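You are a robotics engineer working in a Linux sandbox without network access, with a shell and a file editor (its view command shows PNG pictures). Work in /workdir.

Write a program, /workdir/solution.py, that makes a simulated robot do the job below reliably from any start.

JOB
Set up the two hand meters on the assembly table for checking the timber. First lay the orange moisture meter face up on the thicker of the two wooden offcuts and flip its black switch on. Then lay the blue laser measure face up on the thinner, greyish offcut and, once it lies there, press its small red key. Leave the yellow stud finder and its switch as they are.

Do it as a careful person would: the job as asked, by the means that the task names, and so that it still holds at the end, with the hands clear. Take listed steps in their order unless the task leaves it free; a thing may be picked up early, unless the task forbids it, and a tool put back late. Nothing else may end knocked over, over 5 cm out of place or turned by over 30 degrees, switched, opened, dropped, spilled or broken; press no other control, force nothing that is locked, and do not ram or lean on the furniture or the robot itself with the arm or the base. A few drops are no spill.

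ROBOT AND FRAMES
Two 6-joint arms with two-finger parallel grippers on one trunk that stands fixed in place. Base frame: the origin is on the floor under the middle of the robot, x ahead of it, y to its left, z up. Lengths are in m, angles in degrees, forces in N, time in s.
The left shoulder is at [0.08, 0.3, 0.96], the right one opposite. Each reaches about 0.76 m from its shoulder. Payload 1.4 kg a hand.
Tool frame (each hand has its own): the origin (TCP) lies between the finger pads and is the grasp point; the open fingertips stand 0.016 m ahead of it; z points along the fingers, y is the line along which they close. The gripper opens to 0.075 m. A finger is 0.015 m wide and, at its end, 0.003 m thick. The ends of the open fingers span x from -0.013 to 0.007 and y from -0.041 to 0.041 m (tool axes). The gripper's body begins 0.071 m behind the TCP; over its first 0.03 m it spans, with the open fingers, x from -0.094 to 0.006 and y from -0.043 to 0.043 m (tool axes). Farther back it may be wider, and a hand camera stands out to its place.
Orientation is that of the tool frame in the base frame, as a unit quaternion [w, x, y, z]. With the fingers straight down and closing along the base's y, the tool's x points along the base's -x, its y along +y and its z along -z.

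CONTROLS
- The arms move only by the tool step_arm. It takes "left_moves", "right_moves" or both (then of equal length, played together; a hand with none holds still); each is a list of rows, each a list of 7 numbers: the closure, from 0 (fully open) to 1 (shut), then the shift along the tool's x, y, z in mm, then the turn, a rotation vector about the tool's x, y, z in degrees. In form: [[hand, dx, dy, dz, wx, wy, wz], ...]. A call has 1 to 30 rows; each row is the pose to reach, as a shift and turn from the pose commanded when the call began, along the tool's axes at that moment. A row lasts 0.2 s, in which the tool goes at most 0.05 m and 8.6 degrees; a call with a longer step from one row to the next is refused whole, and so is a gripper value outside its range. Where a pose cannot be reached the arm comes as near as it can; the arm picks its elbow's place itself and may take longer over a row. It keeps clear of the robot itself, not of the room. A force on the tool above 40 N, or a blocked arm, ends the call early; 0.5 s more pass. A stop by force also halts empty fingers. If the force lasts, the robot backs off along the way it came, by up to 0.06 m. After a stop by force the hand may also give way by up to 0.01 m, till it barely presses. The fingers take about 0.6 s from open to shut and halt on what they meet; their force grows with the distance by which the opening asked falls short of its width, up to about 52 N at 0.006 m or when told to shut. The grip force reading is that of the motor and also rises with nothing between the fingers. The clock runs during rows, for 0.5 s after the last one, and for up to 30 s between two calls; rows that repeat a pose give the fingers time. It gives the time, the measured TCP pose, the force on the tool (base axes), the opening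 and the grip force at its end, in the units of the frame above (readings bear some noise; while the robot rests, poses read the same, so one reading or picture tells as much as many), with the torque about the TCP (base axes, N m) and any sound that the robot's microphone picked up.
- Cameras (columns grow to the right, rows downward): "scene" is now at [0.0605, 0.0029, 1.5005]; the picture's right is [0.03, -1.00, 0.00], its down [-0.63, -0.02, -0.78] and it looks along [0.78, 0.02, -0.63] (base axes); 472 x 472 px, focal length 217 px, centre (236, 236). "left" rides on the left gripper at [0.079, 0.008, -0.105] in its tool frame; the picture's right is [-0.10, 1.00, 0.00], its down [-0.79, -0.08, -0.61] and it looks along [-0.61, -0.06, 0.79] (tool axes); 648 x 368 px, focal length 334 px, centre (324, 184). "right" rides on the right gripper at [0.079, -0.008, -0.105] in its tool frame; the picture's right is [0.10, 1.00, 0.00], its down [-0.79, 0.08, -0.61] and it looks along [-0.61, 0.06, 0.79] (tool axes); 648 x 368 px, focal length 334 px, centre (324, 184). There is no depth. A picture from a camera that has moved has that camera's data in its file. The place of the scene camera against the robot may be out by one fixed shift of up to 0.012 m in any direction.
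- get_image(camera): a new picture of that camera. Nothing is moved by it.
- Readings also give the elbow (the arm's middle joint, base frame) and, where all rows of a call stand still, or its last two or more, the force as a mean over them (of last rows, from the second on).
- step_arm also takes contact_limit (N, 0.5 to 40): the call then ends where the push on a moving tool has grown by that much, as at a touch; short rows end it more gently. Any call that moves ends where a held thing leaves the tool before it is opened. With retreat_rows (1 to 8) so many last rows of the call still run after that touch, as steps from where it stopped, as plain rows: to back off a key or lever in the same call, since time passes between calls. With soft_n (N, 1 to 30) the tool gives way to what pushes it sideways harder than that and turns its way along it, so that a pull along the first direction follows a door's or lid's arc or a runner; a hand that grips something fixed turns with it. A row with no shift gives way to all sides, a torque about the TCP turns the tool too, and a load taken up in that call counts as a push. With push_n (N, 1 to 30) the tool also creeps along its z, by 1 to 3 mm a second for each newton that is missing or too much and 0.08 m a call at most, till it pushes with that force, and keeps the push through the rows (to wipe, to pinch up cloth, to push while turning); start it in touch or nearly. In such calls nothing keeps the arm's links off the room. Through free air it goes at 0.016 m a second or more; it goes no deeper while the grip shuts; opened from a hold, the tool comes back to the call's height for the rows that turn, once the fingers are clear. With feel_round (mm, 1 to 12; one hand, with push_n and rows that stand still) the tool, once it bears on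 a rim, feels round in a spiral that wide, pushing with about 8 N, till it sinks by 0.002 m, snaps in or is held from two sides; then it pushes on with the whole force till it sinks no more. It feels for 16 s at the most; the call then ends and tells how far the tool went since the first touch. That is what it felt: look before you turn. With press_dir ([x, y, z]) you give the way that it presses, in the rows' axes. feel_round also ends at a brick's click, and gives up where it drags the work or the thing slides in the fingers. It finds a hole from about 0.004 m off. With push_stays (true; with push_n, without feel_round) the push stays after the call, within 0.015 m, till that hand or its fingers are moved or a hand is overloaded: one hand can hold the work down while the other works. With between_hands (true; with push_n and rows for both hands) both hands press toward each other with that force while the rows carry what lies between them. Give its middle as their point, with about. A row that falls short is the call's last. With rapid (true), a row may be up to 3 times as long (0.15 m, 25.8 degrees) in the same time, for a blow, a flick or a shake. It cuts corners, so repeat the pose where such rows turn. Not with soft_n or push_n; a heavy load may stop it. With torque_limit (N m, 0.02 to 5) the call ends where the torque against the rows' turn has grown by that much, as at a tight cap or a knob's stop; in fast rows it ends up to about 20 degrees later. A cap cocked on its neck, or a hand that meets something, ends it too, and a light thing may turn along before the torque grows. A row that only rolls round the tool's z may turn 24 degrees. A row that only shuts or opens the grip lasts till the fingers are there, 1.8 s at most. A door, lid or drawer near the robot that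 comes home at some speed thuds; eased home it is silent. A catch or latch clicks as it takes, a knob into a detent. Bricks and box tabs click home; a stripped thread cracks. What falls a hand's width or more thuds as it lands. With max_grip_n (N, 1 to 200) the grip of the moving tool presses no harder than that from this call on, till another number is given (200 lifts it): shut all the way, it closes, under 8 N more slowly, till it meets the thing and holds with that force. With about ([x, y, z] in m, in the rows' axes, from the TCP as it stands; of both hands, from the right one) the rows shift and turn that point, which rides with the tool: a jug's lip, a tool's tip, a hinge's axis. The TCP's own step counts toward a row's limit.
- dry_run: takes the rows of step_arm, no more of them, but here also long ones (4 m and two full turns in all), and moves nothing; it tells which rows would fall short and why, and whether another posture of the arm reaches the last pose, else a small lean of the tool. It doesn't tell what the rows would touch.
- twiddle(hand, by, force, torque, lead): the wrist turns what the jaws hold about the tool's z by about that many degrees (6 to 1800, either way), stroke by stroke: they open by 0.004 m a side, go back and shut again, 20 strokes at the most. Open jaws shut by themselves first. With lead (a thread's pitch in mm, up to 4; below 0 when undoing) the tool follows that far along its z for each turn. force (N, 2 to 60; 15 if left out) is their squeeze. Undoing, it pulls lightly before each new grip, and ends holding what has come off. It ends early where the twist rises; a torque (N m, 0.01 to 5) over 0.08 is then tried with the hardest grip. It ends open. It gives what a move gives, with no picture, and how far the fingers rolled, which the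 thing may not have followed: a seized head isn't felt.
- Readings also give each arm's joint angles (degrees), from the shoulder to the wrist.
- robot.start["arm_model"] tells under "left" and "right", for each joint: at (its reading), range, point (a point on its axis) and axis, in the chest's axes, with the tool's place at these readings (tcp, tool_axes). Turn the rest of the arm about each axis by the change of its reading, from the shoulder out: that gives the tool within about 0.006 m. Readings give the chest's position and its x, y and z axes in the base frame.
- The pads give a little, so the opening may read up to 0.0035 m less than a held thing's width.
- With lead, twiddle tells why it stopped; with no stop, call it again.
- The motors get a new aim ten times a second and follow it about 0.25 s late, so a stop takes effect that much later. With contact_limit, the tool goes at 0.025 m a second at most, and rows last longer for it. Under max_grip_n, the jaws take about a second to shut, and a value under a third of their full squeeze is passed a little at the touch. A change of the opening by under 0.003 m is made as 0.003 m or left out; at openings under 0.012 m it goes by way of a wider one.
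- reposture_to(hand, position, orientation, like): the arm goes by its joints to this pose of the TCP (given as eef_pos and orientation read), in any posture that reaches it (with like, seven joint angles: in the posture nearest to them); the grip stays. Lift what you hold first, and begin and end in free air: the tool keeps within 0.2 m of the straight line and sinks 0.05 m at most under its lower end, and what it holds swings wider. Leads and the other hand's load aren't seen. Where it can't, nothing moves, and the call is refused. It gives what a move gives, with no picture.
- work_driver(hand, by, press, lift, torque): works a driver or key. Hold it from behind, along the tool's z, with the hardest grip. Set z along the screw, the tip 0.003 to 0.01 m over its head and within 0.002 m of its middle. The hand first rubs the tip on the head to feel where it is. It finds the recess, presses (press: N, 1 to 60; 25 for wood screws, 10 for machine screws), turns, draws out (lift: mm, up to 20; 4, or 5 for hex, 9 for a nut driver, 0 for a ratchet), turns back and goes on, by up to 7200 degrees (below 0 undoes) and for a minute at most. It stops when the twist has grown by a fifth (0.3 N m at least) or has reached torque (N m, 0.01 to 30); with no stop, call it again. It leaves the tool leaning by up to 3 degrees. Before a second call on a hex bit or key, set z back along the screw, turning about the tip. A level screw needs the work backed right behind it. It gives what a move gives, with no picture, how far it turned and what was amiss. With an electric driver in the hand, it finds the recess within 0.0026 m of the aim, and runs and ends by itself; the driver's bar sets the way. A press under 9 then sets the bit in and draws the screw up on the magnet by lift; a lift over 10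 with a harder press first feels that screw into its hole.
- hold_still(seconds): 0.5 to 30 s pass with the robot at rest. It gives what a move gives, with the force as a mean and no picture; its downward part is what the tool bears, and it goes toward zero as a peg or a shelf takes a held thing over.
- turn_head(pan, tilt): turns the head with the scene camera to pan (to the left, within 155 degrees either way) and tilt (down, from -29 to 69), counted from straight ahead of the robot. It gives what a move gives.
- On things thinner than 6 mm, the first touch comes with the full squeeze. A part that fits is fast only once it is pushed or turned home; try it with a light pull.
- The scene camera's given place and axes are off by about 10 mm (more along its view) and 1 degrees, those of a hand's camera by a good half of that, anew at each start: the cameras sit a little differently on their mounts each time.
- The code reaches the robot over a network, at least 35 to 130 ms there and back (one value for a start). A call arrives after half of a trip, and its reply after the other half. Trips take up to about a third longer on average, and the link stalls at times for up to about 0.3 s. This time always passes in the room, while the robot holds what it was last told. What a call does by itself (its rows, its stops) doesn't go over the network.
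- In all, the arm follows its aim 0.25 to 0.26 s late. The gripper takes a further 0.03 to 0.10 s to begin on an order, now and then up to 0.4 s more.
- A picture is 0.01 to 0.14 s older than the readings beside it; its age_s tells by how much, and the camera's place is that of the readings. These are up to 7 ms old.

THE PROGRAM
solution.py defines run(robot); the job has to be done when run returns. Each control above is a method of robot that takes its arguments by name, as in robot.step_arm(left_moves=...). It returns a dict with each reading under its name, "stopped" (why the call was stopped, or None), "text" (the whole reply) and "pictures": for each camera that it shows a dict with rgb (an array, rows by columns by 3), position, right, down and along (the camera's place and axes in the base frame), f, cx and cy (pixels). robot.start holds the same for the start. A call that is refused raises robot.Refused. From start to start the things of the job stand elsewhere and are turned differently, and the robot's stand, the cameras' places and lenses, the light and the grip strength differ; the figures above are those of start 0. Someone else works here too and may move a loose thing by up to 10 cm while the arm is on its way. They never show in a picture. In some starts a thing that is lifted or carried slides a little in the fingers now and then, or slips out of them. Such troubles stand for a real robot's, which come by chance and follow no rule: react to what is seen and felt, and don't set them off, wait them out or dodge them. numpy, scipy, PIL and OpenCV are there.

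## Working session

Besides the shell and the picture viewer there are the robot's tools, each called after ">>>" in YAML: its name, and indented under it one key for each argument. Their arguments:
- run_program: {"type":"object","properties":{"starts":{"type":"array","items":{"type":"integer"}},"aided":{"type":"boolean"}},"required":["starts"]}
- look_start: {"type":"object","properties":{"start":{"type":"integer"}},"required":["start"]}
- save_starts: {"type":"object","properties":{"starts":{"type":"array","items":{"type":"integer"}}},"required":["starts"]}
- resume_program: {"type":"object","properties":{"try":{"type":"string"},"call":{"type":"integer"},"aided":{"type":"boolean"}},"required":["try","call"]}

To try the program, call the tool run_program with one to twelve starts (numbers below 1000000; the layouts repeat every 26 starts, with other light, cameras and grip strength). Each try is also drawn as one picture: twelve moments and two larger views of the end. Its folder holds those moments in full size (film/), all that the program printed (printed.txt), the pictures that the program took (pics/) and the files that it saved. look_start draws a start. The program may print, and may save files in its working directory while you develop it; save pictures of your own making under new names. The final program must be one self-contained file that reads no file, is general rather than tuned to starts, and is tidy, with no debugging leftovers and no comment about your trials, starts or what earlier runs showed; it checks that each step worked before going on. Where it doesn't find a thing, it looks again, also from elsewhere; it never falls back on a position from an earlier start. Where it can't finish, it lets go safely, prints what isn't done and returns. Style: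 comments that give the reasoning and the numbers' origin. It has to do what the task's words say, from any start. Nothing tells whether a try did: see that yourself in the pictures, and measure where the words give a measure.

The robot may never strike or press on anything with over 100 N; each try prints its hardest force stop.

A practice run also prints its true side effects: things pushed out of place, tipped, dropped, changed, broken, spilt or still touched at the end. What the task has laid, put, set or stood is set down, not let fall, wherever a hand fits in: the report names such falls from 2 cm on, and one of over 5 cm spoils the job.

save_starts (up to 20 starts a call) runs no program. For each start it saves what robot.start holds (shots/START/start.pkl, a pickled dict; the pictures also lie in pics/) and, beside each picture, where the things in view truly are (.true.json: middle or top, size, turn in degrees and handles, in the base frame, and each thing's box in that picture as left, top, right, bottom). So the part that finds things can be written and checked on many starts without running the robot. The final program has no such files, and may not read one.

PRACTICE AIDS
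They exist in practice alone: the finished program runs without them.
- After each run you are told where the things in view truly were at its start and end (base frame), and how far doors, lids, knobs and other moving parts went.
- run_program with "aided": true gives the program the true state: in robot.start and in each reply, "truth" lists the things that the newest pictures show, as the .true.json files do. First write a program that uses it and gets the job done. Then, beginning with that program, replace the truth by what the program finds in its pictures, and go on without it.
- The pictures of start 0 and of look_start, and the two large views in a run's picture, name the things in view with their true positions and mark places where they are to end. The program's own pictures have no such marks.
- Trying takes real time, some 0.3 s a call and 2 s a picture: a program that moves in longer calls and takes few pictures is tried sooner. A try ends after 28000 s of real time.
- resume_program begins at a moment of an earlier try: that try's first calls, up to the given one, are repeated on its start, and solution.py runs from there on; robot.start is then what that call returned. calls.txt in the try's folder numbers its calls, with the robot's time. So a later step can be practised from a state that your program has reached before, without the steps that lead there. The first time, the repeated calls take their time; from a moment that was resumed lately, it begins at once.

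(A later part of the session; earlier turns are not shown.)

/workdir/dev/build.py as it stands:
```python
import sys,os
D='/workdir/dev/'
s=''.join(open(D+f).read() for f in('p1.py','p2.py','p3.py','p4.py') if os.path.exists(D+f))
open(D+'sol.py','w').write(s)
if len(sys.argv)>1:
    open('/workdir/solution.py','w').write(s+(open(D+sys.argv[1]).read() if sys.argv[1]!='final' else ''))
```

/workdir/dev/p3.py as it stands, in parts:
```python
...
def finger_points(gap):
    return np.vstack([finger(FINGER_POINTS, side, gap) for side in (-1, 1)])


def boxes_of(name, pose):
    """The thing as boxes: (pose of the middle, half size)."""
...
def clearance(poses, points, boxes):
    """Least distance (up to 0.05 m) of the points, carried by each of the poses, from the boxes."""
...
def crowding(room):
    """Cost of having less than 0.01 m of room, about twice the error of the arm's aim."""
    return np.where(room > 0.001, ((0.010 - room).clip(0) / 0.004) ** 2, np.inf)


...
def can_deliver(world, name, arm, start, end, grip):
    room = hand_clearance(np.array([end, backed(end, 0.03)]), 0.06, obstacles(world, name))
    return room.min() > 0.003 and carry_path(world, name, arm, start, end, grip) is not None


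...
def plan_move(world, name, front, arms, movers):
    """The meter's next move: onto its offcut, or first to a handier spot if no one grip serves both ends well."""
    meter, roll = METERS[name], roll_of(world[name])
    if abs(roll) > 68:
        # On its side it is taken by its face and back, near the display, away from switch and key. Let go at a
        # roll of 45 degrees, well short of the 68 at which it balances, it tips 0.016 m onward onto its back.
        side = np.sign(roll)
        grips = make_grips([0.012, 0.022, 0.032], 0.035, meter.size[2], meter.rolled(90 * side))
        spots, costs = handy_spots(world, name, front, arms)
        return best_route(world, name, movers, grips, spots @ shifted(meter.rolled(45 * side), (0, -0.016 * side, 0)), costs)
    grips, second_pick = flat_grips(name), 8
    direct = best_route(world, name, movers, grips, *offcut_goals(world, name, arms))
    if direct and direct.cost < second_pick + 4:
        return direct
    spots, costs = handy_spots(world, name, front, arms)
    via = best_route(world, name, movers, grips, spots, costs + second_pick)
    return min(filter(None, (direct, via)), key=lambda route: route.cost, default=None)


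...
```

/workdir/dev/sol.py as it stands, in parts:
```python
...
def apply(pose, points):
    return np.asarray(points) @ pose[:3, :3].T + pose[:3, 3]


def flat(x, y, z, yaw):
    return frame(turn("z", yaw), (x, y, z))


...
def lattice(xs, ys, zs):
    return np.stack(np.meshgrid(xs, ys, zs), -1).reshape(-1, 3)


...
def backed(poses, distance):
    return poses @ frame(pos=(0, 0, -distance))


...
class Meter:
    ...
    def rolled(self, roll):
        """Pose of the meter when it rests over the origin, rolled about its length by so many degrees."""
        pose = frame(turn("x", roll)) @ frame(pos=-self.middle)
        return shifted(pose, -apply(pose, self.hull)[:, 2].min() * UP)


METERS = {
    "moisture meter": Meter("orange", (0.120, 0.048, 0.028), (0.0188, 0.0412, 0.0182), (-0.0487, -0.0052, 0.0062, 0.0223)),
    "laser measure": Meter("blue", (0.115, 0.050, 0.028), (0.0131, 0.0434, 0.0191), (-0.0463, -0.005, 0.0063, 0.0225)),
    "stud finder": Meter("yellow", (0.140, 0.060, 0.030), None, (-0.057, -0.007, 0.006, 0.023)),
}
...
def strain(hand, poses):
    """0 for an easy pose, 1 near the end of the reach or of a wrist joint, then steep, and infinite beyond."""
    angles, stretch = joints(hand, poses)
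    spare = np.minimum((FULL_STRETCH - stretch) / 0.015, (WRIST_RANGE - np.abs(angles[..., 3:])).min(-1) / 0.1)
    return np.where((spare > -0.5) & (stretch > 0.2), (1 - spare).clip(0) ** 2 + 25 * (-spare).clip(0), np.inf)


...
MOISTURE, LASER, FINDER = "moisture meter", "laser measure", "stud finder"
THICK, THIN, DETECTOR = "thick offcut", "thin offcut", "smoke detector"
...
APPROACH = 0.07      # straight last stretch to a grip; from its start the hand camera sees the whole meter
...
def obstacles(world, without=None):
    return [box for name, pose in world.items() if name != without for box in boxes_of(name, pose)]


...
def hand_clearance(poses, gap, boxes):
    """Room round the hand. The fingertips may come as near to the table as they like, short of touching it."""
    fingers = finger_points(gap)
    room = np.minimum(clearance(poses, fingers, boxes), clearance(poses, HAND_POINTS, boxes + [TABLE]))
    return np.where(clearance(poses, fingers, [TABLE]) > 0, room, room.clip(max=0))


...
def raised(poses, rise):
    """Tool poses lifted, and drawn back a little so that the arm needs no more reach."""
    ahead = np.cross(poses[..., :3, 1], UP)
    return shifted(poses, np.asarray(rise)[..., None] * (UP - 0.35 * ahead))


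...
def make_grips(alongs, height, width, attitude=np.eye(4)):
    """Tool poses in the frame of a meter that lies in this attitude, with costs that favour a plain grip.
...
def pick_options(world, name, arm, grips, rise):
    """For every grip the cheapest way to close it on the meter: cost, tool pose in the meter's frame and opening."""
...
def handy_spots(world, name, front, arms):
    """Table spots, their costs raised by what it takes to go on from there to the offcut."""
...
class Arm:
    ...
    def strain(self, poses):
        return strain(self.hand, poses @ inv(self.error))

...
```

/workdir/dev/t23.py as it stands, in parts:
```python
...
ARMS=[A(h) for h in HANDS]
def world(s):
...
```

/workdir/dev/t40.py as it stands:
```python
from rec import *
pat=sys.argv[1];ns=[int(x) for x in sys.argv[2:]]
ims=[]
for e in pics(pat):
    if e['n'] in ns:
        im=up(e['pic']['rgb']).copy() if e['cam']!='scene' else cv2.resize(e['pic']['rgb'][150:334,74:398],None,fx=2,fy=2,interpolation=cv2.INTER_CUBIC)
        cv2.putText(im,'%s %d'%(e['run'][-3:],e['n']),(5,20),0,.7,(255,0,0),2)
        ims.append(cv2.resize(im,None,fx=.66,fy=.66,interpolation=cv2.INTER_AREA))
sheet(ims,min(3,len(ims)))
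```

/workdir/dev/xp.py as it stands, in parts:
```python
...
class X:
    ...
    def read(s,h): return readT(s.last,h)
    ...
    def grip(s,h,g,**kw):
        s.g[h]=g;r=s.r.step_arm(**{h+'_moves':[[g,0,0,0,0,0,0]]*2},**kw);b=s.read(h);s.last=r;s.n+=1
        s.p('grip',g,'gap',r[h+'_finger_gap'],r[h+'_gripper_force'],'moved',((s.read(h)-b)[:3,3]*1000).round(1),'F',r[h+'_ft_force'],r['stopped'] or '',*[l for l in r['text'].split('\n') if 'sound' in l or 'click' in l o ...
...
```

```bash
cd /workdir/dev && cat > t41.py <<'E'
from t23 import *
import sol
for s in range(0,8):
    W=world(s);front=min(apply(p,lattice([-1,1],[-1,1],[0])*h)[:,0].min() for p,h in obstacles(W))
    n=LASER;meter=METERS[n]
    W[MOISTURE]=W[THICK]@flat(0,0,.038,0)
    for sd in(90,-90):
        w={**W,n:W[n]@meter.rolled(sd)}
        grips = make_grips([0.012, 0.022, 0.032], 0.035, meter.size[2], meter.rolled(sd))
        o=[]
        for arm in ARMS:
            c,p,op=pick_options(w,n,arm,grips,0.02)
            tools=w[n]@grips.picks
            c0=grips.costs+arm.strain(backed(tools, APPROACH))+np.maximum(arm.strain(tools), arm.strain(raised(tools, .02)))
            ch=c0<25
            room=hand_clearance(tools[ch],0.056,obstacles(w)) if ch.any() else np.zeros(1)
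            room2=hand_clearance(tools[ch],0.056,obstacles(w,n)) if ch.any() else np.zeros(1)
            o.append((np.isfinite(c).sum(),round(c.min(),1),ch.sum(),room.max().round(4),room2.max().round(4)))
        t=time.time();spots,costs=handy_spots(w,n,front,ARMS)
        print(s,sd,o,len(spots),np.isfinite(costs).sum(),'%.1f'%(time.time()-t))
E
python3 t41.py | sed 's/np.int64//g;s/np.float64//g'
```

```text
0 90 [((88), (0.8), (387), (0.014), (0.05)), ((38), (2.7), (134), (0.014), (0.05))] 870 696 2.5
0 -90 [((88), (0.8), (387), (0.014), (0.05)), ((37), (2.7), (134), (0.014), (0.05))] 870 696 2.6
1 90 [((95), (0.4), (437), (0.014), (0.05)), ((14), (5.4), (31), (0.0118), (0.0442))] 934 736 2.7
1 -90 [((95), (0.4), (437), (0.014), (0.05)), ((14), (5.4), (31), (0.0118), (0.0442))] 934 736 2.7
2 90 [((56), (0.9), (259), (0.014), (0.05)), ((0), (inf), (0), (0.0), (0.0))] 1358 1078 3.3
2 -90 [((56), (0.9), (259), (0.014), (0.05)), ((0), (inf), (0), (0.0), (0.0))] 1358 1078 3.5
3 90 [((69), (4.3), (155), (0.0095), (0.0449)), ((4), (10.2), (9), (0.011), (0.0251))] 714 604 2.3
3 -90 [((65), (4.3), (155), (0.0095), (0.0449)), ((4), (11.0), (9), (0.0094), (0.0251))] 714 604 2.5
4 90 [((97), (0.4), (451), (0.014), (0.05)), ((12), (10.0), (22), (0.0094), (0.05))] 990 796 2.9
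4 -90 [((97), (0.4), (451), (0.014), (0.05)), ((12), (10.0), (22), (0.0094), (0.05))] 990 796 2.9
5 90 [((30), (4.0), (79), (0.0118), (0.0324)), ((74), (0.6), (335), (0.014), (0.0365))] 1084 844 3.0
5 -90 [((30), (3.2), (79), (0.0118), (0.0324)), ((74), (0.6), (335), (0.014), (0.0365))] 1084 844 3.0
6 90 [((74), (0.6), (341), (0.014), (0.05)), ((17), (5.6), (34), (0.0094), (0.05))] 1224 816 3.4
6 -90 [((74), (0.6), (341), (0.014), (0.05)), ((17), (5.6), (34), (0.0094), (0.05))] 1224 816 3.2
7 90 [((104), (0.4), (476), (0.014), (0.05)), ((0), (inf), (0), (0.0), (0.0))] 898 798 2.7
7 -90 [((104), (0.4), (476), (0.014), (0.05)), ((0), (inf), (0), (0.0), (0.0))] 898 798 2.7
```

```bash
cd /workdir/dev && cp p?.py old/ && python3 - <<'E'
s=open('p3.py').read()
s=s.replace('''    room = hand_clearance(np.array([end, backed(end, 0.03)]), 0.06, obstacles(world, name))
''','''    opening = np.abs(grip[:3, 1]) @ METERS[name].size + 0.014
    room = hand_clearance(np.array([end, backed(end, 0.03)]), opening, obstacles(world, name))
''')
s=s.replace('''        grips = make_grips([0.012, 0.022, 0.032], 0.035, meter.size[2], meter.rolled(90 * side))
''','''        grips = make_grips([0.012, 0.022, 0.032], 0.035, meter.size[2], meter.rolled(90 * side))
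        grips.costs[:] += crowding(clearance(grips.held, finger_points(grips.width), boxes_of(name, np.eye(4))[1:]) - 0.002)
''')
open('p3.py','w').write(s)
E
python3 build.py dbg.py; sed -i 's/Pool(4)/Pool(2)/' t23.py; timeout 560 python3 t23.py
```

```text
0: sl3.3 sl3.1 r7.0 sw9 sl1.4 sl1.4 l1.8 key
1: sl1.3 sl1.7 l5.5 sw15 sl1.7 sl1.8 l3.4 key
2: sr1.9 sr1.8 r1.7 sw10 sl2.2 sl2.2 l2.2 key
3: sr1.7 sl1.5 r1.3 sw10 sl5.0 sl6.0 l6.6 key
4: sr3.0 sr2.5 r5.3 sw13 sl1.4 sl1.4 l1.8 key
5: sr2.1 sr2.1 r2.1 sw11 sr2.7 sr1.9 l5.8 key
6: sr1.4 sr1.6 r1.5 sw9 sl1.6 sl1.7 l2.8 key
7: sl7.9 sl8.5 r11.1 sw5 sl2.2 sl2.1 l3.5 key
8: sr1.6 sr1.5 r2.0 sw11 sl2.3 sl2.4 l1.8 key
9: sr1.6 sr1.6 r1.8 sw9 sl3.0 sl2.8 l3.0 key
10: sl4.8 sl6.5 l5.9 sw7 sl2.4 sl2.3 l2.2 key
11: sl1.0 sl1.8 r3.0 sw12 sl1.8 sl1.9 l2.2 key
12: sr2.1 sr2.5 r2.3 sw8 sr3.3 sr3.2 r10.4* l1.9 key
13: sl2.5 sl2.2 l3.6 sw10 sl4.1 sl3.5 l5.4 key
14: sl7.0 sl8.1 r8.1 sw6 sl2.6 sl2.3 l2.6 key
15: sr7.0 sr6.8 r8.9 sw6 sl2.2 sl2.3 l2.7 key
16: sl7.2 sl9.3 r9.2 sw6 sl1.4 sl1.6 l1.4 key
17: sl2.8 sl2.8 r4.6 sw12 sl1.7 sl1.6 l2.2 key
18: sl3.1 sl2.4 r3.1 sw7 sl1.3 sl1.4 l1.5 key
19: sl3.4 sl5.6 r3.3 sw8 sl1.8 sl1.6 l2.2 key
20: sl3.2 sl3.2 l10.7 sw7 sl1.4 sl1.5 l1.5 key
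21: sl1.4 sl1.5 r7.6 sw15 sl1.8 sl1.6 l2.2 key
22: sr5.9 sr5.2 r4.5 sw11 sl3.2 sl3.4 l4.3 key
23: sl2.1 sl2.1 l3.7 sw15 sl1.6 sl1.8 l1.5 key
24: sl3.0 sl4.9 r2.4 sw10 sl4.5 sl4.8 l6.1 key
25: sl2.4 sl2.4 r1.9 sw11 sl1.3 sl1.3 l1.9 key 228.65125226974487
```

>>> run_program:
  starts: [213,214,215,216,217,218,219,220]
  aided: true

```text
start 213: the program ran to its end; ended at 238 s after 114 calls; force stops 0; side effects: none; picture: runs/023_start213/film.png
truly, at the start (base frame, m): moisture meter middle [0.627, -0.153, 0.914], turned 76.0 degrees; stud offcut middle [0.574, -0.275, 0.919], turned 172.0 degrees; laser measure middle [0.523, -0.04, 0.914], turned -68.0 degrees; floor plank offcut middle [0.508, 0.136, 0.91], turned -72.0 degrees; stud finder middle [0.745, -0.165, 0.915], turned -3.0 degrees; dust cloth middle [0.624, 0.449, 0.902], its own corners [[0.494, 0.566, 0.901], [0.505, 0.327, 0.902], [0.747, 0.337, 0.901], [0.735, 0.572, 0.901]], 100% lying open; smoke detector middle [0.61, -0.472, 0.918], turned -90.0 degrees; smoke detector battery cover middle [0.634, -0.472, 0.939], turned to -0.0 degrees (shut 0.0, open 110.0); batteries drawer middle [0.654, -0.3, 0.7], slid to 0.0 (shut 0.0, open 0.34); magnetic catch middle [0.572, 0.594, 0.68], turned -96.0 degrees; wood dowel middle [0.554, 0.664, 0.68], turned -85.0 degrees
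truly, at the end (base frame, m): moisture meter middle [0.621, -0.329, 0.952], turned 81.0 degrees; stud offcut middle [0.633, -0.332, 0.919], turned 173.0 degrees; moisture meter switch middle [0.642, -0.333, 0.977], turned to 50.0 degrees (shut 0.0, open 50.0); laser measure middle [0.523, 0.133, 0.934], turned -158.0 degrees; floor plank offcut middle [0.508, 0.136, 0.91], turned -72.0 degrees; laser measure m button middle [0.518, 0.144, 0.952], slid to -0.0 (shut 0.0, open 0.004); stud finder middle [0.745, -0.165, 0.915], turned -3.0 degrees; nine volt battery middle [0.571, -0.581, 0.908], turned -70.0 degrees; smoke detector middle [0.61, -0.472, 0.918], turned -90.0 degrees; dust cloth middle [0.624, 0.449, 0.902], its own corners [[0.494, 0.566, 0.901], [0.505, 0.327, 0.902], [0.747, 0.337, 0.901], [0.735, 0.572, 0.901]], 100% lying open; smoke detector battery cover middle [0.634, -0.472, 0.939], turned to -0.0 degrees (shut 0.0, open 110.0)
truly, parts that move: smoke detector battery cover turns from 0 (shut) to 110 (open) degrees: -0 at the start, -0 to -0 on the way, -0 at the end; batteries drawer slides from 0 (shut) to 340 (open) mm: 0 at the start, 0 to 0 on the way, 0 at the end; moisture meter switch turns from 0 (shut) to 50 (open) degrees: -0 at the start, -0 to 50 on the way, 50 at the end; stud finder switch turns from 0 (shut) to 50 (open) degrees: -0 at the start, -0 to -0 on the way, -0 at the end; bulb test board switch turns from 0 (shut) to 50 (open) degrees: -0 at the start, -0 to -0 on the way, -0 at the end; smoke detector test button slides from 0 (shut) to 4 (open) mm: -0 at the start, -0 to -0 on the way, -0 at the end; laser measure m button slides from 0 (shut) to 4 (open) mm: -0 at the start, -0 to 4 on the way, -0 at the end;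 tag printer print button slides from 0 (shut) to 4 (open) mm: -0 at the start, -0 to -0 on the way, -0 at the end

start 214: the program ran to its end; ended at 211 s after 101 calls; force stops 0; side effects: none; picture: runs/023_start214/film.png
truly, at the start (base frame, m): moisture meter middle [0.518, -0.066, 0.914], turned 78.0 degrees; stud offcut middle [0.59, -0.193, 0.919], turned 2.0 degrees; moisture meter switch middle [0.55, -0.072, 0.939], turned to -0.0 degrees (shut 0.0, open 50.0); laser measure middle [0.536, 0.066, 0.914], turned -111.0 degrees; floor plank offcut middle [0.587, 0.292, 0.91], turned 127.0 degrees; stud finder middle [0.725, -0.055, 0.915], turned -43.0 degrees; smoke detector test button middle [0.578, -0.373, 0.94], slid to -0.0 (shut 0.0, open 0.004); smoke detector middle [0.61, -0.373, 0.918], turned -90.0 degrees; dust cloth middle [0.624, 0.549, 0.902], its own corners [[0.494, 0.666, 0.901], [0.505, 0.427, 0.902], [0.747, 0.437, 0.901], [0.735, 0.672, 0.901]], 100% lying open; smoke detector battery cover middle [0.634, -0.373, 0.939], turned to -0.0 degrees (shut 0.0, open 110.0); dry cell middle [0.557, -0.166, 0.681], turned -89.0 degrees; dry cell middle [0.558, -0.093, 0.681], turned -87.0 degrees; batteries drawer middle [0.654, -0.2, 0.7], slid to 0.0 (shut 0.0, open 0.34)
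truly, at the end (base frame, m): moisture meter middle [0.57, -0.19, 0.952], turned 93.0 degrees; stud offcut middle [0.59, -0.193, 0.919], turned 2.0 degrees; laser measure middle [0.583, 0.301, 0.934], turned -142.0 degrees; floor plank offcut middle [0.587, 0.292, 0.91], turned 127.0 degrees; laser measure m button middle [0.576, 0.311, 0.952], slid to -0.0 (shut 0.0, open 0.004); stud finder middle [0.725, -0.055, 0.915], turned -43.0 degrees; nine volt battery middle [0.571, -0.481, 0.908], turned -70.0 degrees; smoke detector test button middle [0.578, -0.373, 0.94], slid to -0.0 (shut 0.0, open 0.004); smoke detector middle [0.61, -0.373, 0.918], turned -90.0 degrees; dust cloth middle [0.624, 0.549, 0.902], its own corners [[0.494, 0.666, 0.901], [0.505, 0.427, 0.902], [0.747, 0.437, 0.901], [0.735, 0.672, 0.901]], 100% lying open; smoke detector battery cover middle [0.634, -0.373, 0.939], turned to -0.0 degrees (shut 0.0, open 110.0)
truly, parts that move: moisture meter switch turns from 0 (shut) to 50 (open) degrees: -0 at the start, -0 to 50 on the way, 50 at the end; smoke detector test button slides from 0 (shut) to 4 (open) mm: -0 at the start, -0 to -0 on the way, -0 at the end; smoke detector battery cover turns from 0 (shut) to 110 (open) degrees: -0 at the start, -0 to -0 on the way, -0 at the end; batteries drawer slides from 0 (shut) to 340 (open) mm: 0 at the start, 0 to 0 on the way, 0 at the end; laser measure m button slides from 0 (shut) to 4 (open) mm: -0 at the start, -0 to 4 on the way, -0 at the end; bulb test board switch turns from 0 (shut) to 50 (open) degrees: -0 at the start, -0 to -0 on the way, -0 at the end; stud finder switch turns from 0 (shut) to 50 (open) degrees: -0 at the start, -0 to -0 on the way, -0 at the end; tag printer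 cover turns from 0 (shut) to 90 (open) degrees: -0 at the start, -0 to -0 on the way, -0 at the end

start 215: the program ran to its end; ended at 243 s after 104 calls; force stops 0; side effects: none; picture: runs/023_start215/film.png
truly, at the start (base frame, m): moisture meter middle [0.561, 0.084, 0.914], turned -93.0 degrees; stud offcut middle [0.673, -0.054, 0.919], turned 165.0 degrees; laser measure middle [0.5, 0.189, 0.914], turned -133.0 degrees; floor plank offcut middle [0.675, 0.353, 0.91], turned -167.0 degrees; stud finder middle [0.698, 0.149, 0.915], turned 4.0 degrees; smoke detector test button middle [0.578, -0.231, 0.94], slid to -0.0 (shut 0.0, open 0.004); smoke detector middle [0.61, -0.231, 0.918], turned -90.0 degrees; nine volt battery middle [0.571, -0.481, 0.908], turned -70.0 degrees; smoke detector battery cover middle [0.634, -0.231, 0.939], turned to -0.0 degrees (shut 0.0, open 110.0); dry cell middle [0.557, -0.166, 0.681], turned -89.0 degrees; batteries drawer middle [0.654, -0.2, 0.7], slid to 0.0 (shut 0.0, open 0.34); dry cell middle [0.558, -0.093, 0.681], turned -87.0 degrees; dust cloth middle [0.624, 0.549, 0.902], its own corners [[0.494, 0.666, 0.901], [0.505, 0.427, 0.902], [0.747, 0.437, 0.901], [0.735, 0.672, 0.901]], 100% lying open; dry cell middle [0.558, -0.023, 0.681], turned -86.0 degrees; work gloves middle [0.723, -0.601, 0.913], turned -2.0 degrees
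truly, at the end (base frame, m): moisture meter middle [0.643, -0.041, 0.952], turned -95.0 degrees; stud offcut middle [0.673, -0.054, 0.919], turned 165.0 degrees; laser measure middle [0.665, 0.352, 0.934], turned -78.0 degrees; floor plank offcut middle [0.675, 0.353, 0.91], turned -167.0 degrees; laser measure m button middle [0.653, 0.35, 0.952], slid to -0.0 (shut 0.0, open 0.004); stud finder middle [0.698, 0.149, 0.915], turned 4.0 degrees; nine volt battery middle [0.571, -0.481, 0.908], turned -70.0 degrees; dust cloth middle [0.624, 0.549, 0.902], its own corners [[0.494, 0.666, 0.901], [0.505, 0.427, 0.902], [0.747, 0.437, 0.901], [0.735, 0.672, 0.901]], 100% lying open; smoke detector middle [0.61, -0.231, 0.918], turned -90.0 degrees
truly, parts that move: smoke detector test button slides from 0 (shut) to 4 (open) mm: -0 at the start, -0 to -0 on the way, -0 at the end; smoke detector battery cover turns from 0 (shut) to 110 (open) degrees: -0 at the start, -0 to -0 on the way, -0 at the end; batteries drawer slides from 0 (shut) to 340 (open) mm: 0 at the start, 0 to 0 on the way, 0 at the end; laser measure m button slides from 0 (shut) to 4 (open) mm: -0 at the start, -0 to 4 on the way, -0 at the end; moisture meter switch turns from 0 (shut) to 50 (open) degrees: -0 at the start, -0 to 46.2 on the way, 45.7 at the end; stud finder switch turns from 0 (shut) to 50 (open) degrees: -0 at the start, -0 to -0 on the way, -0 at the end; bulb test board switch turns from 0 (shut) to 50 (open) degrees: -0 at the start, -0 to -0 on the way, -0 at the end; tag printer print button slides from 0 (shut) to 4 (open) mm: -0 at the start, -0 to -0 on the way, -0 at the end

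start 216: the program ran to its end; ended at 202 s after 94 calls; force stops 0; side effects: none; picture: runs/023_start216/film.png
truly, at the start (base frame, m): moisture meter middle [0.554, -0.025, 0.914], turned 129.0 degrees; stud offcut middle [0.554, -0.17, 0.919], turned 0.0 degrees; laser measure middle [0.592, 0.101, 0.914], turned -74.0 degrees; floor plank offcut middle [0.614, 0.24, 0.91], turned 2.0 degrees; stud finder middle [0.725, -0.011, 0.915], turned -166.0 degrees; smoke detector middle [0.584, -0.32, 0.918], turned -90.0 degrees; smoke detector battery cover middle [0.608, -0.32, 0.939], turned to -0.0 degrees (shut 0.0, open 110.0); dry cell middle [0.557, -0.166, 0.681], turned -89.0 degrees; batteries drawer middle [0.654, -0.2, 0.7], slid to 0.0 (shut 0.0, open 0.34); dry cell middle [0.558, -0.093, 0.681], turned -87.0 degrees; dust cloth middle [0.624, 0.549, 0.902], its own corners [[0.494, 0.666, 0.901], [0.505, 0.427, 0.902], [0.747, 0.437, 0.901], [0.735, 0.672, 0.901]], 100% lying open; dry cell middle [0.558, -0.023, 0.681], turned -86.0 degrees; work gloves middle [0.723, -0.601, 0.913], turned -2.0 degrees
truly, at the end (base frame, m): moisture meter middle [0.552, -0.165, 0.952], turned 90.0 degrees; stud offcut middle [0.554, -0.17, 0.919], turned 0.0 degrees; moisture meter switch middle [0.574, -0.164, 0.977], turned to 50.0 degrees (shut 0.0, open 50.0); laser measure middle [0.611, 0.24, 0.934], turned -88.0 degrees; floor plank offcut middle [0.614, 0.24, 0.91], turned 2.0 degrees; laser measure m button middle [0.599, 0.24, 0.952], slid to -0.0 (shut 0.0, open 0.004); stud finder middle [0.725, -0.011, 0.915], turned -166.0 degrees; nine volt battery middle [0.571, -0.481, 0.908], turned -70.0 degrees; smoke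 detector middle [0.584, -0.32, 0.918], turned -90.0 degrees; smoke detector battery cover middle [0.608, -0.32, 0.939], turned to -0.0 degrees (shut 0.0, open 110.0); dust cloth middle [0.624, 0.549, 0.902], its own corners [[0.494, 0.666, 0.901], [0.505, 0.427, 0.902], [0.747, 0.437, 0.901], [0.735, 0.672, 0.901]], 100% lying open
truly, parts that move: smoke detector battery cover turns from 0 (shut) to 110 (open) degrees: -0 at the start, -0 to -0 on the way, -0 at the end; batteries drawer slides from 0 (shut) to 340 (open) mm: 0 at the start, 0 to 0 on the way, 0 at the end; moisture meter switch turns from 0 (shut) to 50 (open) degrees: -0 at the start, -0 to 50 on the way, 50 at the end; laser measure m button slides from 0 (shut) to 4 (open) mm: -0 at the start, -0 to 4 on the way, -0 at the end; stud finder switch turns from 0 (shut) to 50 (open) degrees: -0 at the start, -0 to -0 on the way, -0 at the end; bulb test board switch turns from 0 (shut) to 50 (open) degrees: -0 at the start, -0 to -0 on the way, -0 at the end
Setback: the laser measure is not where it was seen before.

start 217: the program ran to its end; ended at 189 s after 83 calls; force stops 0; side effects: none; picture: runs/023_start217/film.png
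truly, at the start (base frame, m): moisture meter middle [0.578, -0.063, 0.914], turned -81.0 degrees; stud offcut middle [0.639, -0.192, 0.919], turned -3.0 degrees; laser measure middle [0.594, 0.036, 0.914], turned 90.0 degrees; floor plank offcut middle [0.687, 0.179, 0.91], turned 155.0 degrees; stud finder middle [0.763, -0.049, 0.915], turned -14.0 degrees; smoke detector middle [0.66, -0.357, 0.918], turned -90.0 degrees; dust cloth middle [0.674, 0.399, 0.902], its own corners [[0.544, 0.516, 0.901], [0.555, 0.277, 0.902], [0.797, 0.287, 0.901], [0.785, 0.522, 0.901]], 100% lying open; smoke detector battery cover middle [0.684, -0.357, 0.939], turned to -0.0 degrees (shut 0.0, open 110.0); dry cell middle [0.639, -0.172, 0.681], turned -90.0 degrees; batteries drawer middle [0.704, -0.35, 0.7], slid to 0.0 (shut 0.0, open 0.34); magnetic catch middle [0.622, 0.544, 0.68], turned -96.0 degrees; magnetic catch middle [0.659, 0.545, 0.68], turned -90.0 degrees; wood dowel middle [0.63, 0.616, 0.68], turned -92.0 degrees
truly, at the end (base frame, m): moisture meter middle [0.645, -0.192, 0.952], turned -90.0 degrees; stud offcut middle [0.639, -0.192, 0.919], turned -3.0 degrees; laser measure middle [0.676, 0.184, 0.934], turned 67.0 degrees; floor plank offcut middle [0.687, 0.179, 0.91], turned 155.0 degrees; laser measure m button middle [0.687, 0.18, 0.952], slid to -0.0 (shut 0.0, open 0.004); stud finder middle [0.763, -0.049, 0.915], turned -14.0 degrees; smoke detector test button middle [0.628, -0.357, 0.94], slid to -0.0 (shut 0.0, open 0.004); nine volt battery middle [0.621, -0.631, 0.908], turned -70.0 degrees; smoke detector middle [0.66, -0.357, 0.918], turned -90.0 degrees
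truly, parts that move: smoke detector battery cover turns from 0 (shut) to 110 (open) degrees: -0 at the start, -0 to -0 on the way, -0 at the end; batteries drawer slides from 0 (shut) to 340 (open) mm: 0 at the start, 0 to 0 on the way, 0 at the end; moisture meter switch turns from 0 (shut) to 50 (open) degrees: -0 at the start, -0 to 50 on the way, 49.6 at the end; laser measure m button slides from 0 (shut) to 4 (open) mm: -0 at the start, -0 to 4 on the way, -0 at the end; bulb test board switch turns from 0 (shut) to 50 (open) degrees: -0 at the start, -0 to -0 on the way, -0 at the end; stud finder switch turns from 0 (shut) to 50 (open) degrees: -0 at the start, -0 to -0 on the way, -0 at the end; smoke detector test button slides from 0 (shut) to 4 (open) mm: -0 at the start, -0 to -0 on the way, -0 at the end; tag printer print button slides from 0 (shut) to 4 (open) mm: -0 at the start, -0 to -0 on the way, -0 at the end

start 218: the program ran to its end; ended at 253 s after 108 calls; force stops 0; side effects: none; picture: runs/023_start218/film.png
truly, at the start (base frame, m): moisture meter middle [0.617, 0.05, 0.914], turned -90.0 degrees; stud offcut middle [0.617, -0.05, 0.919], turned -177.0 degrees; laser measure middle [0.614, 0.147, 0.914], turned -120.0 degrees; floor plank offcut middle [0.654, 0.31, 0.91], turned -4.0 degrees; stud finder middle [0.757, 0.129, 0.915], turned -21.0 degrees; smoke detector middle [0.66, -0.23, 0.918], turned -90.0 degrees; smoke detector battery cover middle [0.684, -0.23, 0.939], turned to -0.0 degrees (shut 0.0, open 110.0); batteries drawer middle [0.704, -0.15, 0.7], slid to 0.0 (shut 0.0, open 0.34); dust cloth middle [0.674, 0.599, 0.902], its own corners [[0.544, 0.716, 0.901], [0.555, 0.477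, 0.902], [0.797, 0.487, 0.901], [0.785, 0.722, 0.901]], 100% lying open; dry cell middle [0.639, 0.028, 0.681], turned -90.0 degrees; work gloves middle [0.773, -0.551, 0.913], turned -2.0 degrees
truly, at the end (base frame, m): moisture meter middle [0.608, -0.052, 0.952], turned -100.0 degrees; stud offcut middle [0.617, -0.05, 0.919], turned -177.0 degrees; laser measure middle [0.655, 0.309, 0.934], turned -92.0 degrees; floor plank offcut middle [0.654, 0.31, 0.91], turned -4.0 degrees; laser measure m button middle [0.643, 0.31, 0.952], slid to -0.0 (shut 0.0, open 0.004); stud finder middle [0.757, 0.129, 0.915], turned -21.0 degrees; nine volt battery middle [0.621, -0.431, 0.908], turned -70.0 degrees
truly, parts that move: smoke detector battery cover turns from 0 (shut) to 110 (open) degrees: -0 at the start, -0 to -0 on the way, -0 at the end; batteries drawer slides from 0 (shut) to 340 (open) mm: 0 at the start, 0 to 0 on the way, 0 at the end; moisture meter switch turns from 0 (shut) to 50 (open) degrees: -0 at the start, -0 to 50 on the way, 49.9 at the end; laser measure m button slides from 0 (shut) to 4 (open) mm: -0 at the start, -0 to 4 on the way, -0 at the end; smoke detector test button slides from 0 (shut) to 4 (open) mm: -0 at the start, -0 to -0 on the way, -0 at the end; stud finder switch turns from 0 (shut) to 50 (open) degrees: -0 at the start, -0 to -0 on the way, -0 at the end; bulb test board switch turns from 0 (shut) to 50 (open) degrees: -0 at the start, -0 to -0 on the way, -0 at the end; tag printer print button slides from 0 (shut) to 4 (open) mm: -0 at the start, -0 to -0 on the way, -0 at the end
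Setback: the moisture meter is not where it was seen before.

start 219: the program ran to its end; ended at 266 s after 115 calls; force stops 0; side effects: none; picture: runs/023_start219/film.png
truly, at the start (base frame, m): moisture meter middle [0.541, 0.025, 0.914], turned -102.0 degrees; stud offcut middle [0.567, -0.117, 0.919], turned -170.0 degrees; laser measure middle [0.563, 0.159, 0.914], turned 80.0 degrees; floor plank offcut middle [0.642, 0.325, 0.91], turned 179.0 degrees; stud finder middle [0.699, 0.116, 0.915], turned -151.0 degrees; smoke detector middle [0.61, -0.288, 0.918], turned -90.0 degrees; smoke detector battery cover middle [0.634, -0.288, 0.939], turned to -0.0 degrees (shut 0.0, open 110.0); nine volt battery middle [0.571, -0.481, 0.908], turned -70.0 degrees; batteries drawer middle [0.654, -0.2, 0.7], slid to 0.0 (shut 0.0, open 0.34); dry cell middle [0.558, -0.093, 0.681], turned -87.0 degrees; dust cloth middle [0.624, 0.549, 0.902], its own corners [[0.494, 0.666, 0.901], [0.505, 0.427, 0.902], [0.747, 0.437, 0.901], [0.735, 0.672, 0.901]], 100% lying open; dry cell middle [0.558, -0.023, 0.681], turned -86.0 degrees; work gloves middle [0.723, -0.601, 0.913], turned -2.0 degrees
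truly, at the end (base frame, m): moisture meter middle [0.584, -0.108, 0.952], turned -82.0 degrees; stud offcut middle [0.567, -0.117, 0.919], turned -170.0 degrees; laser measure middle [0.625, 0.325, 0.934], turned 93.0 degrees; floor plank offcut middle [0.642, 0.325, 0.91], turned 179.0 degrees; laser measure m button middle [0.637, 0.325, 0.952], slid to -0.0 (shut 0.0, open 0.004); stud finder middle [0.699, 0.116, 0.915], turned -151.0 degrees; nine volt battery middle [0.571, -0.481, 0.908], turned -70.0 degrees; dust cloth middle [0.624, 0.549, 0.902], its own corners [[0.494, 0.666, 0.901], [0.505, 0.427, 0.902], [0.747, 0.437, 0.901], [0.735, 0.672, 0.901]], 100% lying open; smoke detector middle [0.61, -0.288, 0.918], turned -90.0 degrees; smoke detector battery cover middle [0.634, -0.288, 0.939], turned to -0.0 degrees (shut 0.0, open 110.0)
truly, parts that move: smoke detector battery cover turns from 0 (shut) to 110 (open) degrees: -0 at the start, -0 to -0 on the way, -0 at the end; batteries drawer slides from 0 (shut) to 340 (open) mm: 0 at the start, 0 to 0 on the way, 0 at the end; moisture meter switch turns from 0 (shut) to 50 (open) degrees: -0 at the start, -0 to 50 on the way, 49.9 at the end; laser measure m button slides from 0 (shut) to 4 (open) mm: -0 at the start, -0 to 4 on the way, -0 at the end; stud finder switch turns from 0 (shut) to 50 (open) degrees: -0 at the start, -0 to -0 on the way, -0 at the end; bulb test board switch turns from 0 (shut) to 50 (open) degrees: -0 at the start, -0 to -0 on the way, -0 at the end; smoke detector test button slides from 0 (shut) to 4 (open) mm: -0 at the start, -0 to -0 on the way, -0 at the end; tag printer cover turns from 0 (shut) to 90 (open) degrees: -0 at the start, -0 to -0 on the way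, -0 at the end
Setback: the moisture meter has been moved.
Setback: the moisture meter did not come up.

start 220: the program ran to its end; ended at 282 s after 124 calls; force stops 0; side effects: none; picture: runs/023_start220/film.png
truly, at the start (base frame, m): moisture meter middle [0.559, -0.115, 0.914], turned 87.0 degrees; stud offcut middle [0.65, -0.246, 0.919], turned 3.0 degrees; moisture meter switch middle [0.591, -0.117, 0.939], turned to -0.0 degrees (shut 0.0, open 50.0); laser measure middle [0.627, -0.005, 0.914], turned 128.0 degrees; floor plank offcut middle [0.601, 0.184, 0.91], turned -33.0 degrees; stud finder middle [0.771, -0.067, 0.915], turned 90.0 degrees; smoke detector middle [0.66, -0.398, 0.918], turned -90.0 degrees; dust cloth middle [0.674, 0.499, 0.902], its own corners [[0.544, 0.616, 0.901], [0.555, 0.377, 0.902], [0.797, 0.387, 0.901], [0.785, 0.622, 0.901]], 100% lying open; batteries drawer middle [0.704, -0.25, 0.7], slid to 0.0 (shut 0.0, open 0.34); dry cell middle [0.639, -0.072, 0.681], turned -90.0 degrees
truly, at the end (base frame, m): moisture meter middle [0.63, -0.247, 0.952], turned 94.0 degrees; stud offcut middle [0.65, -0.246, 0.919], turned 3.0 degrees; laser measure middle [0.6, 0.188, 0.934], turned 62.0 degrees; floor plank offcut middle [0.601, 0.184, 0.91], turned -33.0 degrees; laser measure m button middle [0.611, 0.183, 0.952], slid to -0.0 (shut 0.0, open 0.004); stud finder middle [0.771, -0.067, 0.915], turned 90.0 degrees; nine volt battery middle [0.621, -0.531, 0.908], turned -70.0 degrees; smoke detector test button middle [0.628, -0.398, 0.94], slid to -0.0 (shut 0.0, open 0.004); smoke detector middle [0.66, -0.398, 0.918], turned -90.0 degrees; dust cloth middle [0.674, 0.499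, 0.902], its own corners [[0.544, 0.616, 0.901], [0.555, 0.377, 0.902], [0.797, 0.387, 0.901], [0.785, 0.622, 0.901]], 100% lying open; smoke detector battery cover middle [0.684, -0.398, 0.939], turned to -0.0 degrees (shut 0.0, open 110.0)
truly, parts that move: moisture meter switch turns from 0 (shut) to 50 (open) degrees: -0 at the start, -0 to 50 on the way, 50 at the end; batteries drawer slides from 0 (shut) to 340 (open) mm: 0 at the start, 0 to 0 on the way, 0 at the end; smoke detector test button slides from 0 (shut) to 4 (open) mm: -0 at the start, -0 to -0 on the way, -0 at the end; smoke detector battery cover turns from 0 (shut) to 110 (open) degrees: -0 at the start, -0 to -0 on the way, -0 at the end; stud finder switch turns from 0 (shut) to 50 (open) degrees: -0 at the start, -0 to -0 on the way, -0 at the end; bulb test board switch turns from 0 (shut) to 50 (open) degrees: -0 at the start, -0 to -0 on the way, -0 at the end; laser measure m button slides from 0 (shut) to 4 (open) mm: -0 at the start, -0 to 4 on the way, -0 at the end; tag printer print button slides from 0 (shut) to 4 (open) mm: -0 at the start, -0 to -0 on the way, -0 at the end
Setback: the laser measure did not come up.
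```

```bash
cd /workdir && grep -hE "CHECK|follow2" runs/023_*/log.txt | cut -c1-130| sed 's/  */ /g'; for s in 216 218 219 220; do echo "== $s"; grep -B6 -A3 SETBACK runs/023_start$s/log.txt | cut -c1-170 | sed 's/  */ /g'; done
```

```text
 CHECK #15 q 0.26 [ -2.1 -13. ] (0.561 -0.278 0.900 y171 up 0) T[0.633 -0.332 0.919 y173 t0]
 follow2 q 0.23 [96.1 12. ]
 CHECK #40 q 0.78 [0.2 1.2] (0.624 -0.336 0.900 y171 up 0) T[0.633 -0.332 0.919 y173 t0]
 CHECK #88 q 0.68 [15.8 5.6] (0.501 0.130 0.900 y109 up 0) T[0.508 0.136 0.910 y-72 t0]
 CHECK #15 q 0.78 [-0.2 4.8] (0.597 -0.199 0.900 y2 up 0) T[0.590 -0.193 0.919 y2 t0]
 CHECK #75 q 0.71 [-6.6 -5.2] (0.590 0.302 0.900 y128 up 0) T[0.587 0.292 0.910 y127 t0]
 CHECK #17 q 0.70 [0. 0.] (0.667 -0.052 0.900 y165 up 0) T[0.673 -0.054 0.919 y165 t0]
 CHECK #78 q 0.73 [-1.1 4.7] (0.679 0.353 0.900 y13 up 0) T[0.675 0.353 0.910 y-167 t0]
 CHECK #17 q 0.61 [ 0. -1.2] (0.557 -0.167 0.900 y0 up 0) T[0.554 -0.170 0.919 y0 t0]
 CHECK #68 q 0.70 [-0.2 3.6] (0.614 0.237 0.900 y3 up 0) T[0.614 0.240 0.910 y2 t0]
 CHECK #15 q 0.74 [-0.1 -1.2] (0.634 -0.192 0.900 y177 up 0) T[0.639 -0.192 0.919 y-3 t0]
 CHECK #57 q 0.75 [2.5 5.5] (0.683 0.176 0.900 y155 up 0) T[0.687 0.179 0.910 y155 t0]
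 CHECK #26 q 0.55 [ 0.2 -3.6] (0.615 -0.058 0.900 y3 up 0) T[0.617 -0.050 0.919 y-177 t0]
 CHECK #82 q 0.81 [-0. -1.2] (0.656 0.310 0.900 y-2 up 0) T[0.654 0.310 0.910 y-4 t0]
 CHECK #39 q 0.36 [ 0.2 -1.2] (0.569 -0.116 0.900 y10 up 0) T[0.567 -0.117 0.919 y-170 t0]
 follow2 q 0.75 [0. 0.]
 CHECK #89 q 0.79 [ 0. -2.4] (0.642 0.328 0.900 y0 up 0) T[0.642 0.325 0.910 y179 t0]
 CHECK #15 q 0.74 [ 0.1 -1.2] (0.651 -0.246 0.900 y3 up 0) T[0.650 -0.246 0.919 y3 t0]
 CHECK #98 q 0.76 [5.4 9.3] (0.596 0.176 0.900 y150 up 0) T[0.601 0.184 0.910 y-33 t0]
== 216
 look (0.592 0.101 0.900 y16 up 0) T[0.592 0.101 0.914 y16 t0] E [-0. 0. -0.4] [-2.3 -0.4 0. ]
 plan cost 2.1 left grip [-10. 0. 19.] tilt 40 lean 0 skew 0 open 75 goal (0.612 0.238 0.920 y3 up 0)
 >> pick
 #53 l travel<line_up n7 lift 0.0 miss [-0.1 -0.3 -0.4] D 0.483 gap 75.0
 fit #54 q 0.22 seen 1.00 (0.612 0.104 0.896 y20 up 1)
 fit #54 q 0.49 seen 1.00 (0.683 0.128 0.888 y-164 up 2)
SETBACK #54 the laser measure is not where it was seen before T[0.552 -0.165 0.952 y-180 t0] T[0.658 0.119 0.914 y16 t0]
 #55 l go<withdraw n4 lift 0.0 miss [-0.1 -0.9 0.9] D 0.489 gap 75.0
 #56 l travel<park n9 lift 0.0 miss [-0.3 0.5 1. ] D 0.426 gap 75.0
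 #57 l park<survey n14 lift 0.0 miss [-2.2 -2.1 -0.6] D 0.393 gap 75.0
== 218
 look (0.608 0.040 0.900 y0 up 0) T[0.617 0.050 0.914 y0 t0] E [ -0. 0. -12.3] [ 2.1 3.1 -0. ]
 plan cost 5.8 left grip [ 0. 0. 23.] tilt 52 lean -8 skew 0 open 75 goal (0.593 -0.060 0.938 y-7 up 0)
 >> pick
 #9 l travel<line_up n7 lift 0.0 miss [-0.1 0.5 -1.8] D 0.410 gap 74.9
 fit #10 q 0.43 seen 1.00 (0.608 0.035 0.905 y2 up 2)
 fit #10 q 0.65 seen 1.00 (0.607 0.033 0.906 y179 up 3)
SETBACK #10 the moisture meter is not where it was seen before T[0.617 0.050 0.914 y0 t0] T[0.587 0.206 0.914 y-29 t0]
 #11 l go<withdraw n4 lift 0.0 miss [-0.3 0.8 -1.4] D 0.392 gap 74.9
 #12 l travel<park n9 lift 0.0 miss [-1.5 0.7 0.8] D 0.421 gap 74.9
 #13 l park<survey n14 lift 0.0 miss [-2.9 0.5 -3.1] D 0.392 gap 74.9
== 219
 look (0.533 0.025 0.900 y-12 up 0) T[0.541 0.025 0.914 y-12 t0] E [ 0. 0. -3.6] [-2. -0.9 0. ]
 plan cost 2.4 right grip [ 0. 0. 19.] tilt 46 lean 0 skew 0 open 75 goal (0.570 -0.118 0.938 y10 up 0)
 >> pick
 #9 r travel<line_up n8 lift 0.0 miss [-0.3 0.1 -0.4] D 0.477 gap 75.1
 fit #10 q 0.05 seen 1.00 (0.533 0.033 0.902 y2 up 0)
 fit #10 q 0.72 seen 1.00 (0.535 0.080 0.897 y-7 up 2)
SETBACK #10 the moisture meter has been moved T[0.545 0.078 0.914 y-7 t0] T[0.563 0.159 0.914 y170 t0]
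 #11 r go<withdraw n4 lift 0.0 miss [0.3 0.9 3.1] D 0.486 gap 75.1
 #12 r travel<park n12 lift 0.0 miss [-2.4 -1.3 0.1] D 0.423 gap 75.1
 #13 r park<survey n17 lift 0.0 miss [ 0.4 0.6 -1. ] D 0.394 gap 75.1
--
 fit #19 q 0.55 seen 1.00 (0.536 0.080 0.896 y-7 up 2)
 fit #19 q 0.54 seen 1.00 (0.536 0.080 0.896 y-7 up 1)
 look (0.536 0.081 0.900 y-6 up 0) T[0.545 0.078 0.914 y-7 t0] E [ 0. 0. -1.8] [-2.4 -0.6 -0. ]
 #20 r go<pick n6 lift 0.0 miss [1.1 0.1 2.1] D 0.494 gap 75.1
 #21 grip 39 -> 47.6
 #22 r go<hover n5 lift 1.3 miss [ -1. 0.2 -15.7] D 0.502 gap 47.6
SETBACK #22 the moisture meter did not come up T[0.545 0.078 0.914 y-7 t0] T[0.563 0.159 0.914 y170 t0]
 #23 r go<let_go n9 lift 0.0 miss [3.6 2.4 3.2] D 0.488 gap 47.6
 #24 r relax<release n3 lift 0.0 miss [-0.7 -0.8 0.4] D 0.487 gap 47.6
 #25 grip 66 -> 65.8
== 220
 #57 r travel<line_up n5 lift 0.0 miss [-0.1 -0.9 -1.8] D 0.463 gap 74.4
 fit #58 q 0.73 seen 1.00 (0.628 -0.001 0.901 y-141 up 2)
 look (0.626 -0.000 0.900 y-141 up 0) T[0.627 -0.005 0.914 y-142 t0] E [ 0. 0. -10.1] [-0.6 3.1 -0. ]
 #59 r go<pick n6 lift 0.0 miss [-0.1 0.5 0.1] D 0.486 gap 74.4
 #60 grip 41 -> 49.6
 #61 r go<hover n2 lift 1.3 miss [ -2.4 -1.8 -13.2] D 0.489 gap 49.6
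SETBACK #61 the laser measure did not come up T[0.630 -0.247 0.952 y-176 t0] T[0.627 -0.005 0.914 y-142 t0]
 #62 r go<let_go n2 lift 0.0 miss [2.7 2. 1.2] D 0.485 gap 49.6
 #63 r relax<release n3 lift 0.0 miss [-0.3 0.8 0. ] D 0.485 gap 49.6
 #64 grip 68 -> 67.7
```

```bash
cd /workdir && grep -hE "go<hover" runs/02[23]_*/log.txt | sed 's/  */ /g;s/go<hover//;s/lift 1.3 miss//;s/gap.*//' | paste - - | head -40; cd dev; python3 t40.py 023_start218 8 10 
```

```text
 #15 r  n5  [-1.4 -0.4 -5. ] D 0.492 	 #16 r  n6  [-2.8 -0.4 -5.6] D 0.458 
 #59 l  n3  [-0.4 0.3 0.1] D 0.386 	 #60 l  n11  [-1.2 0.2 -1.8] D 0.501 
 #15 r  n5  [-1.1 -0.5 -1.6] D 0.487 	 #16 r  n7  [ 0.8 0. -3.4] D 0.476 
 #57 l  n3  [-1.3 -0.1 -4.1] D 0.492 	 #58 l  n11  [ 1.8 1.5 -3.3] D 0.447 
 #13 r  n4  [-0.3 -1.4 -3.6] D 0.506 	 #14 r  n20  [-3. -1.7 -5.1] D 0.437 
 #55 l  n3  [ 0. -0.2 0.7] D 0.408 	 #56 l  n9  [-0.9 1.7 -2.7] D 0.473 
 #13 r  n5  [-3.1 0.4 -4.8] D 0.496 	 #14 r  n8  [-0.6 2.8 -5.3] D 0.417 
 #18 r  n1  [-0.6 2.6 -5.2] D 0.417 	 #19 r  n8  [-0.4 -0.7 -1.6] D 0.499 
 #21 r  n1  [ 0.1 0.1 -5.8] D 0.498 	 #22 r  n6  [ 2.8 -1.6 1.1] D 0.492 
 #38 r  n5  [-1. -0.3 -4.3] D 0.492 	 #39 r  n5  [-0.9 1.1 -5.9] D 0.462 
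 #86 l  n3  [-1.5 0.8 -6.7] D 0.499 	 #87 l  n21  [-1. 1.2 -3. ] D 0.428 
 #13 r  n5  [-1.5 -0.5 -1.2] D 0.484 	 #14 r  n8  [-1.7 -2.2 -3.1] D 0.485 
 #73 l  n3  [-0.1 1. -1.2] D 0.434 	 #74 l  n13  [-2.1 2.1 -2.3] D 0.490 
 #15 r  n5  [-0.9 -0.6 -7.4] D 0.507 	 #16 r  n8  [-1.1 -1.4 -5.9] D 0.495 
 #76 l  n3  [-1.9 0.9 -1. ] D 0.367 	 #77 l  n14  [-1.9 -0.9 -4.2] D 0.488 
 #15 r  n5  [-1.4 -0.6 -4.7] D 0.498 	 #16 r  n11  [-3.2 -1.5 -4.7] D 0.465 
 #66 l  n3  [-1.2 0.5 -3.8] D 0.503 	 #67 l  n7  [-2.1 -0.3 -5.2] D 0.413 
 #13 r  n5  [-1.5 -0.6 -3.8] D 0.458 	 #14 r  n8  [-1.6 -0.1 -2.1] D 0.488 
 #55 l  n3  [-1.2 0.5 -3.9] D 0.472 	 #56 l  n9  [-1.7 3. -3.2] D 0.490 
 #24 l  n4  [-1.2 0.8 -2.4] D 0.445 	 #25 l  n6  [-1.4 0.7 -1.3] D 0.487 
 #80 l  n3  [-1.1 -1.1 -1.7] D 0.432 	 #81 l  n7  [-0.3 0.2 -1.2] D 0.484 
 #22 r  n5  [ -1. 0.2 -15.7] D 0.502 	 #37 r  n5  [-2.2 1.8 -5.2] D 0.493 
 #38 r  n12  [-1.4 -0.6 -3.6] D 0.394 	 #42 r  n1  [-1.2 -0.3 -3.3] D 0.394 
 #43 r  n12  [-2. 1.7 -0.9] D 0.494 	 #45 r  n1  [-0.4 -0.5 -5.4] D 0.493 
 #46 r  n11  [-1.3 -0.8 -3. ] D 0.395 	 #87 l  n3  [-0.7 0.1 -0.5] D 0.450 
 #88 l  n10  [-3. -0.4 -2.9] D 0.496 	 #13 r  n5  [-2.2 1. -1.6] D 0.449 
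 #14 r  n9  [ 0.4 -1.9 -2.1] D 0.484 	 #61 r  n2  [ -2.4 -1.8 -13.2] D 0.489 
 #76 r  n2  [-0.3 -0.9 -5.1] D 0.492 	 #77 r  n10  [-1. 1.7 -1.9] D 0.468 
 #96 l  n3  [-1.7 -0.7 -1.7] D 0.471 	 #97 l  n9  [-2.1 3.1 -3.3] D 0.448 
```

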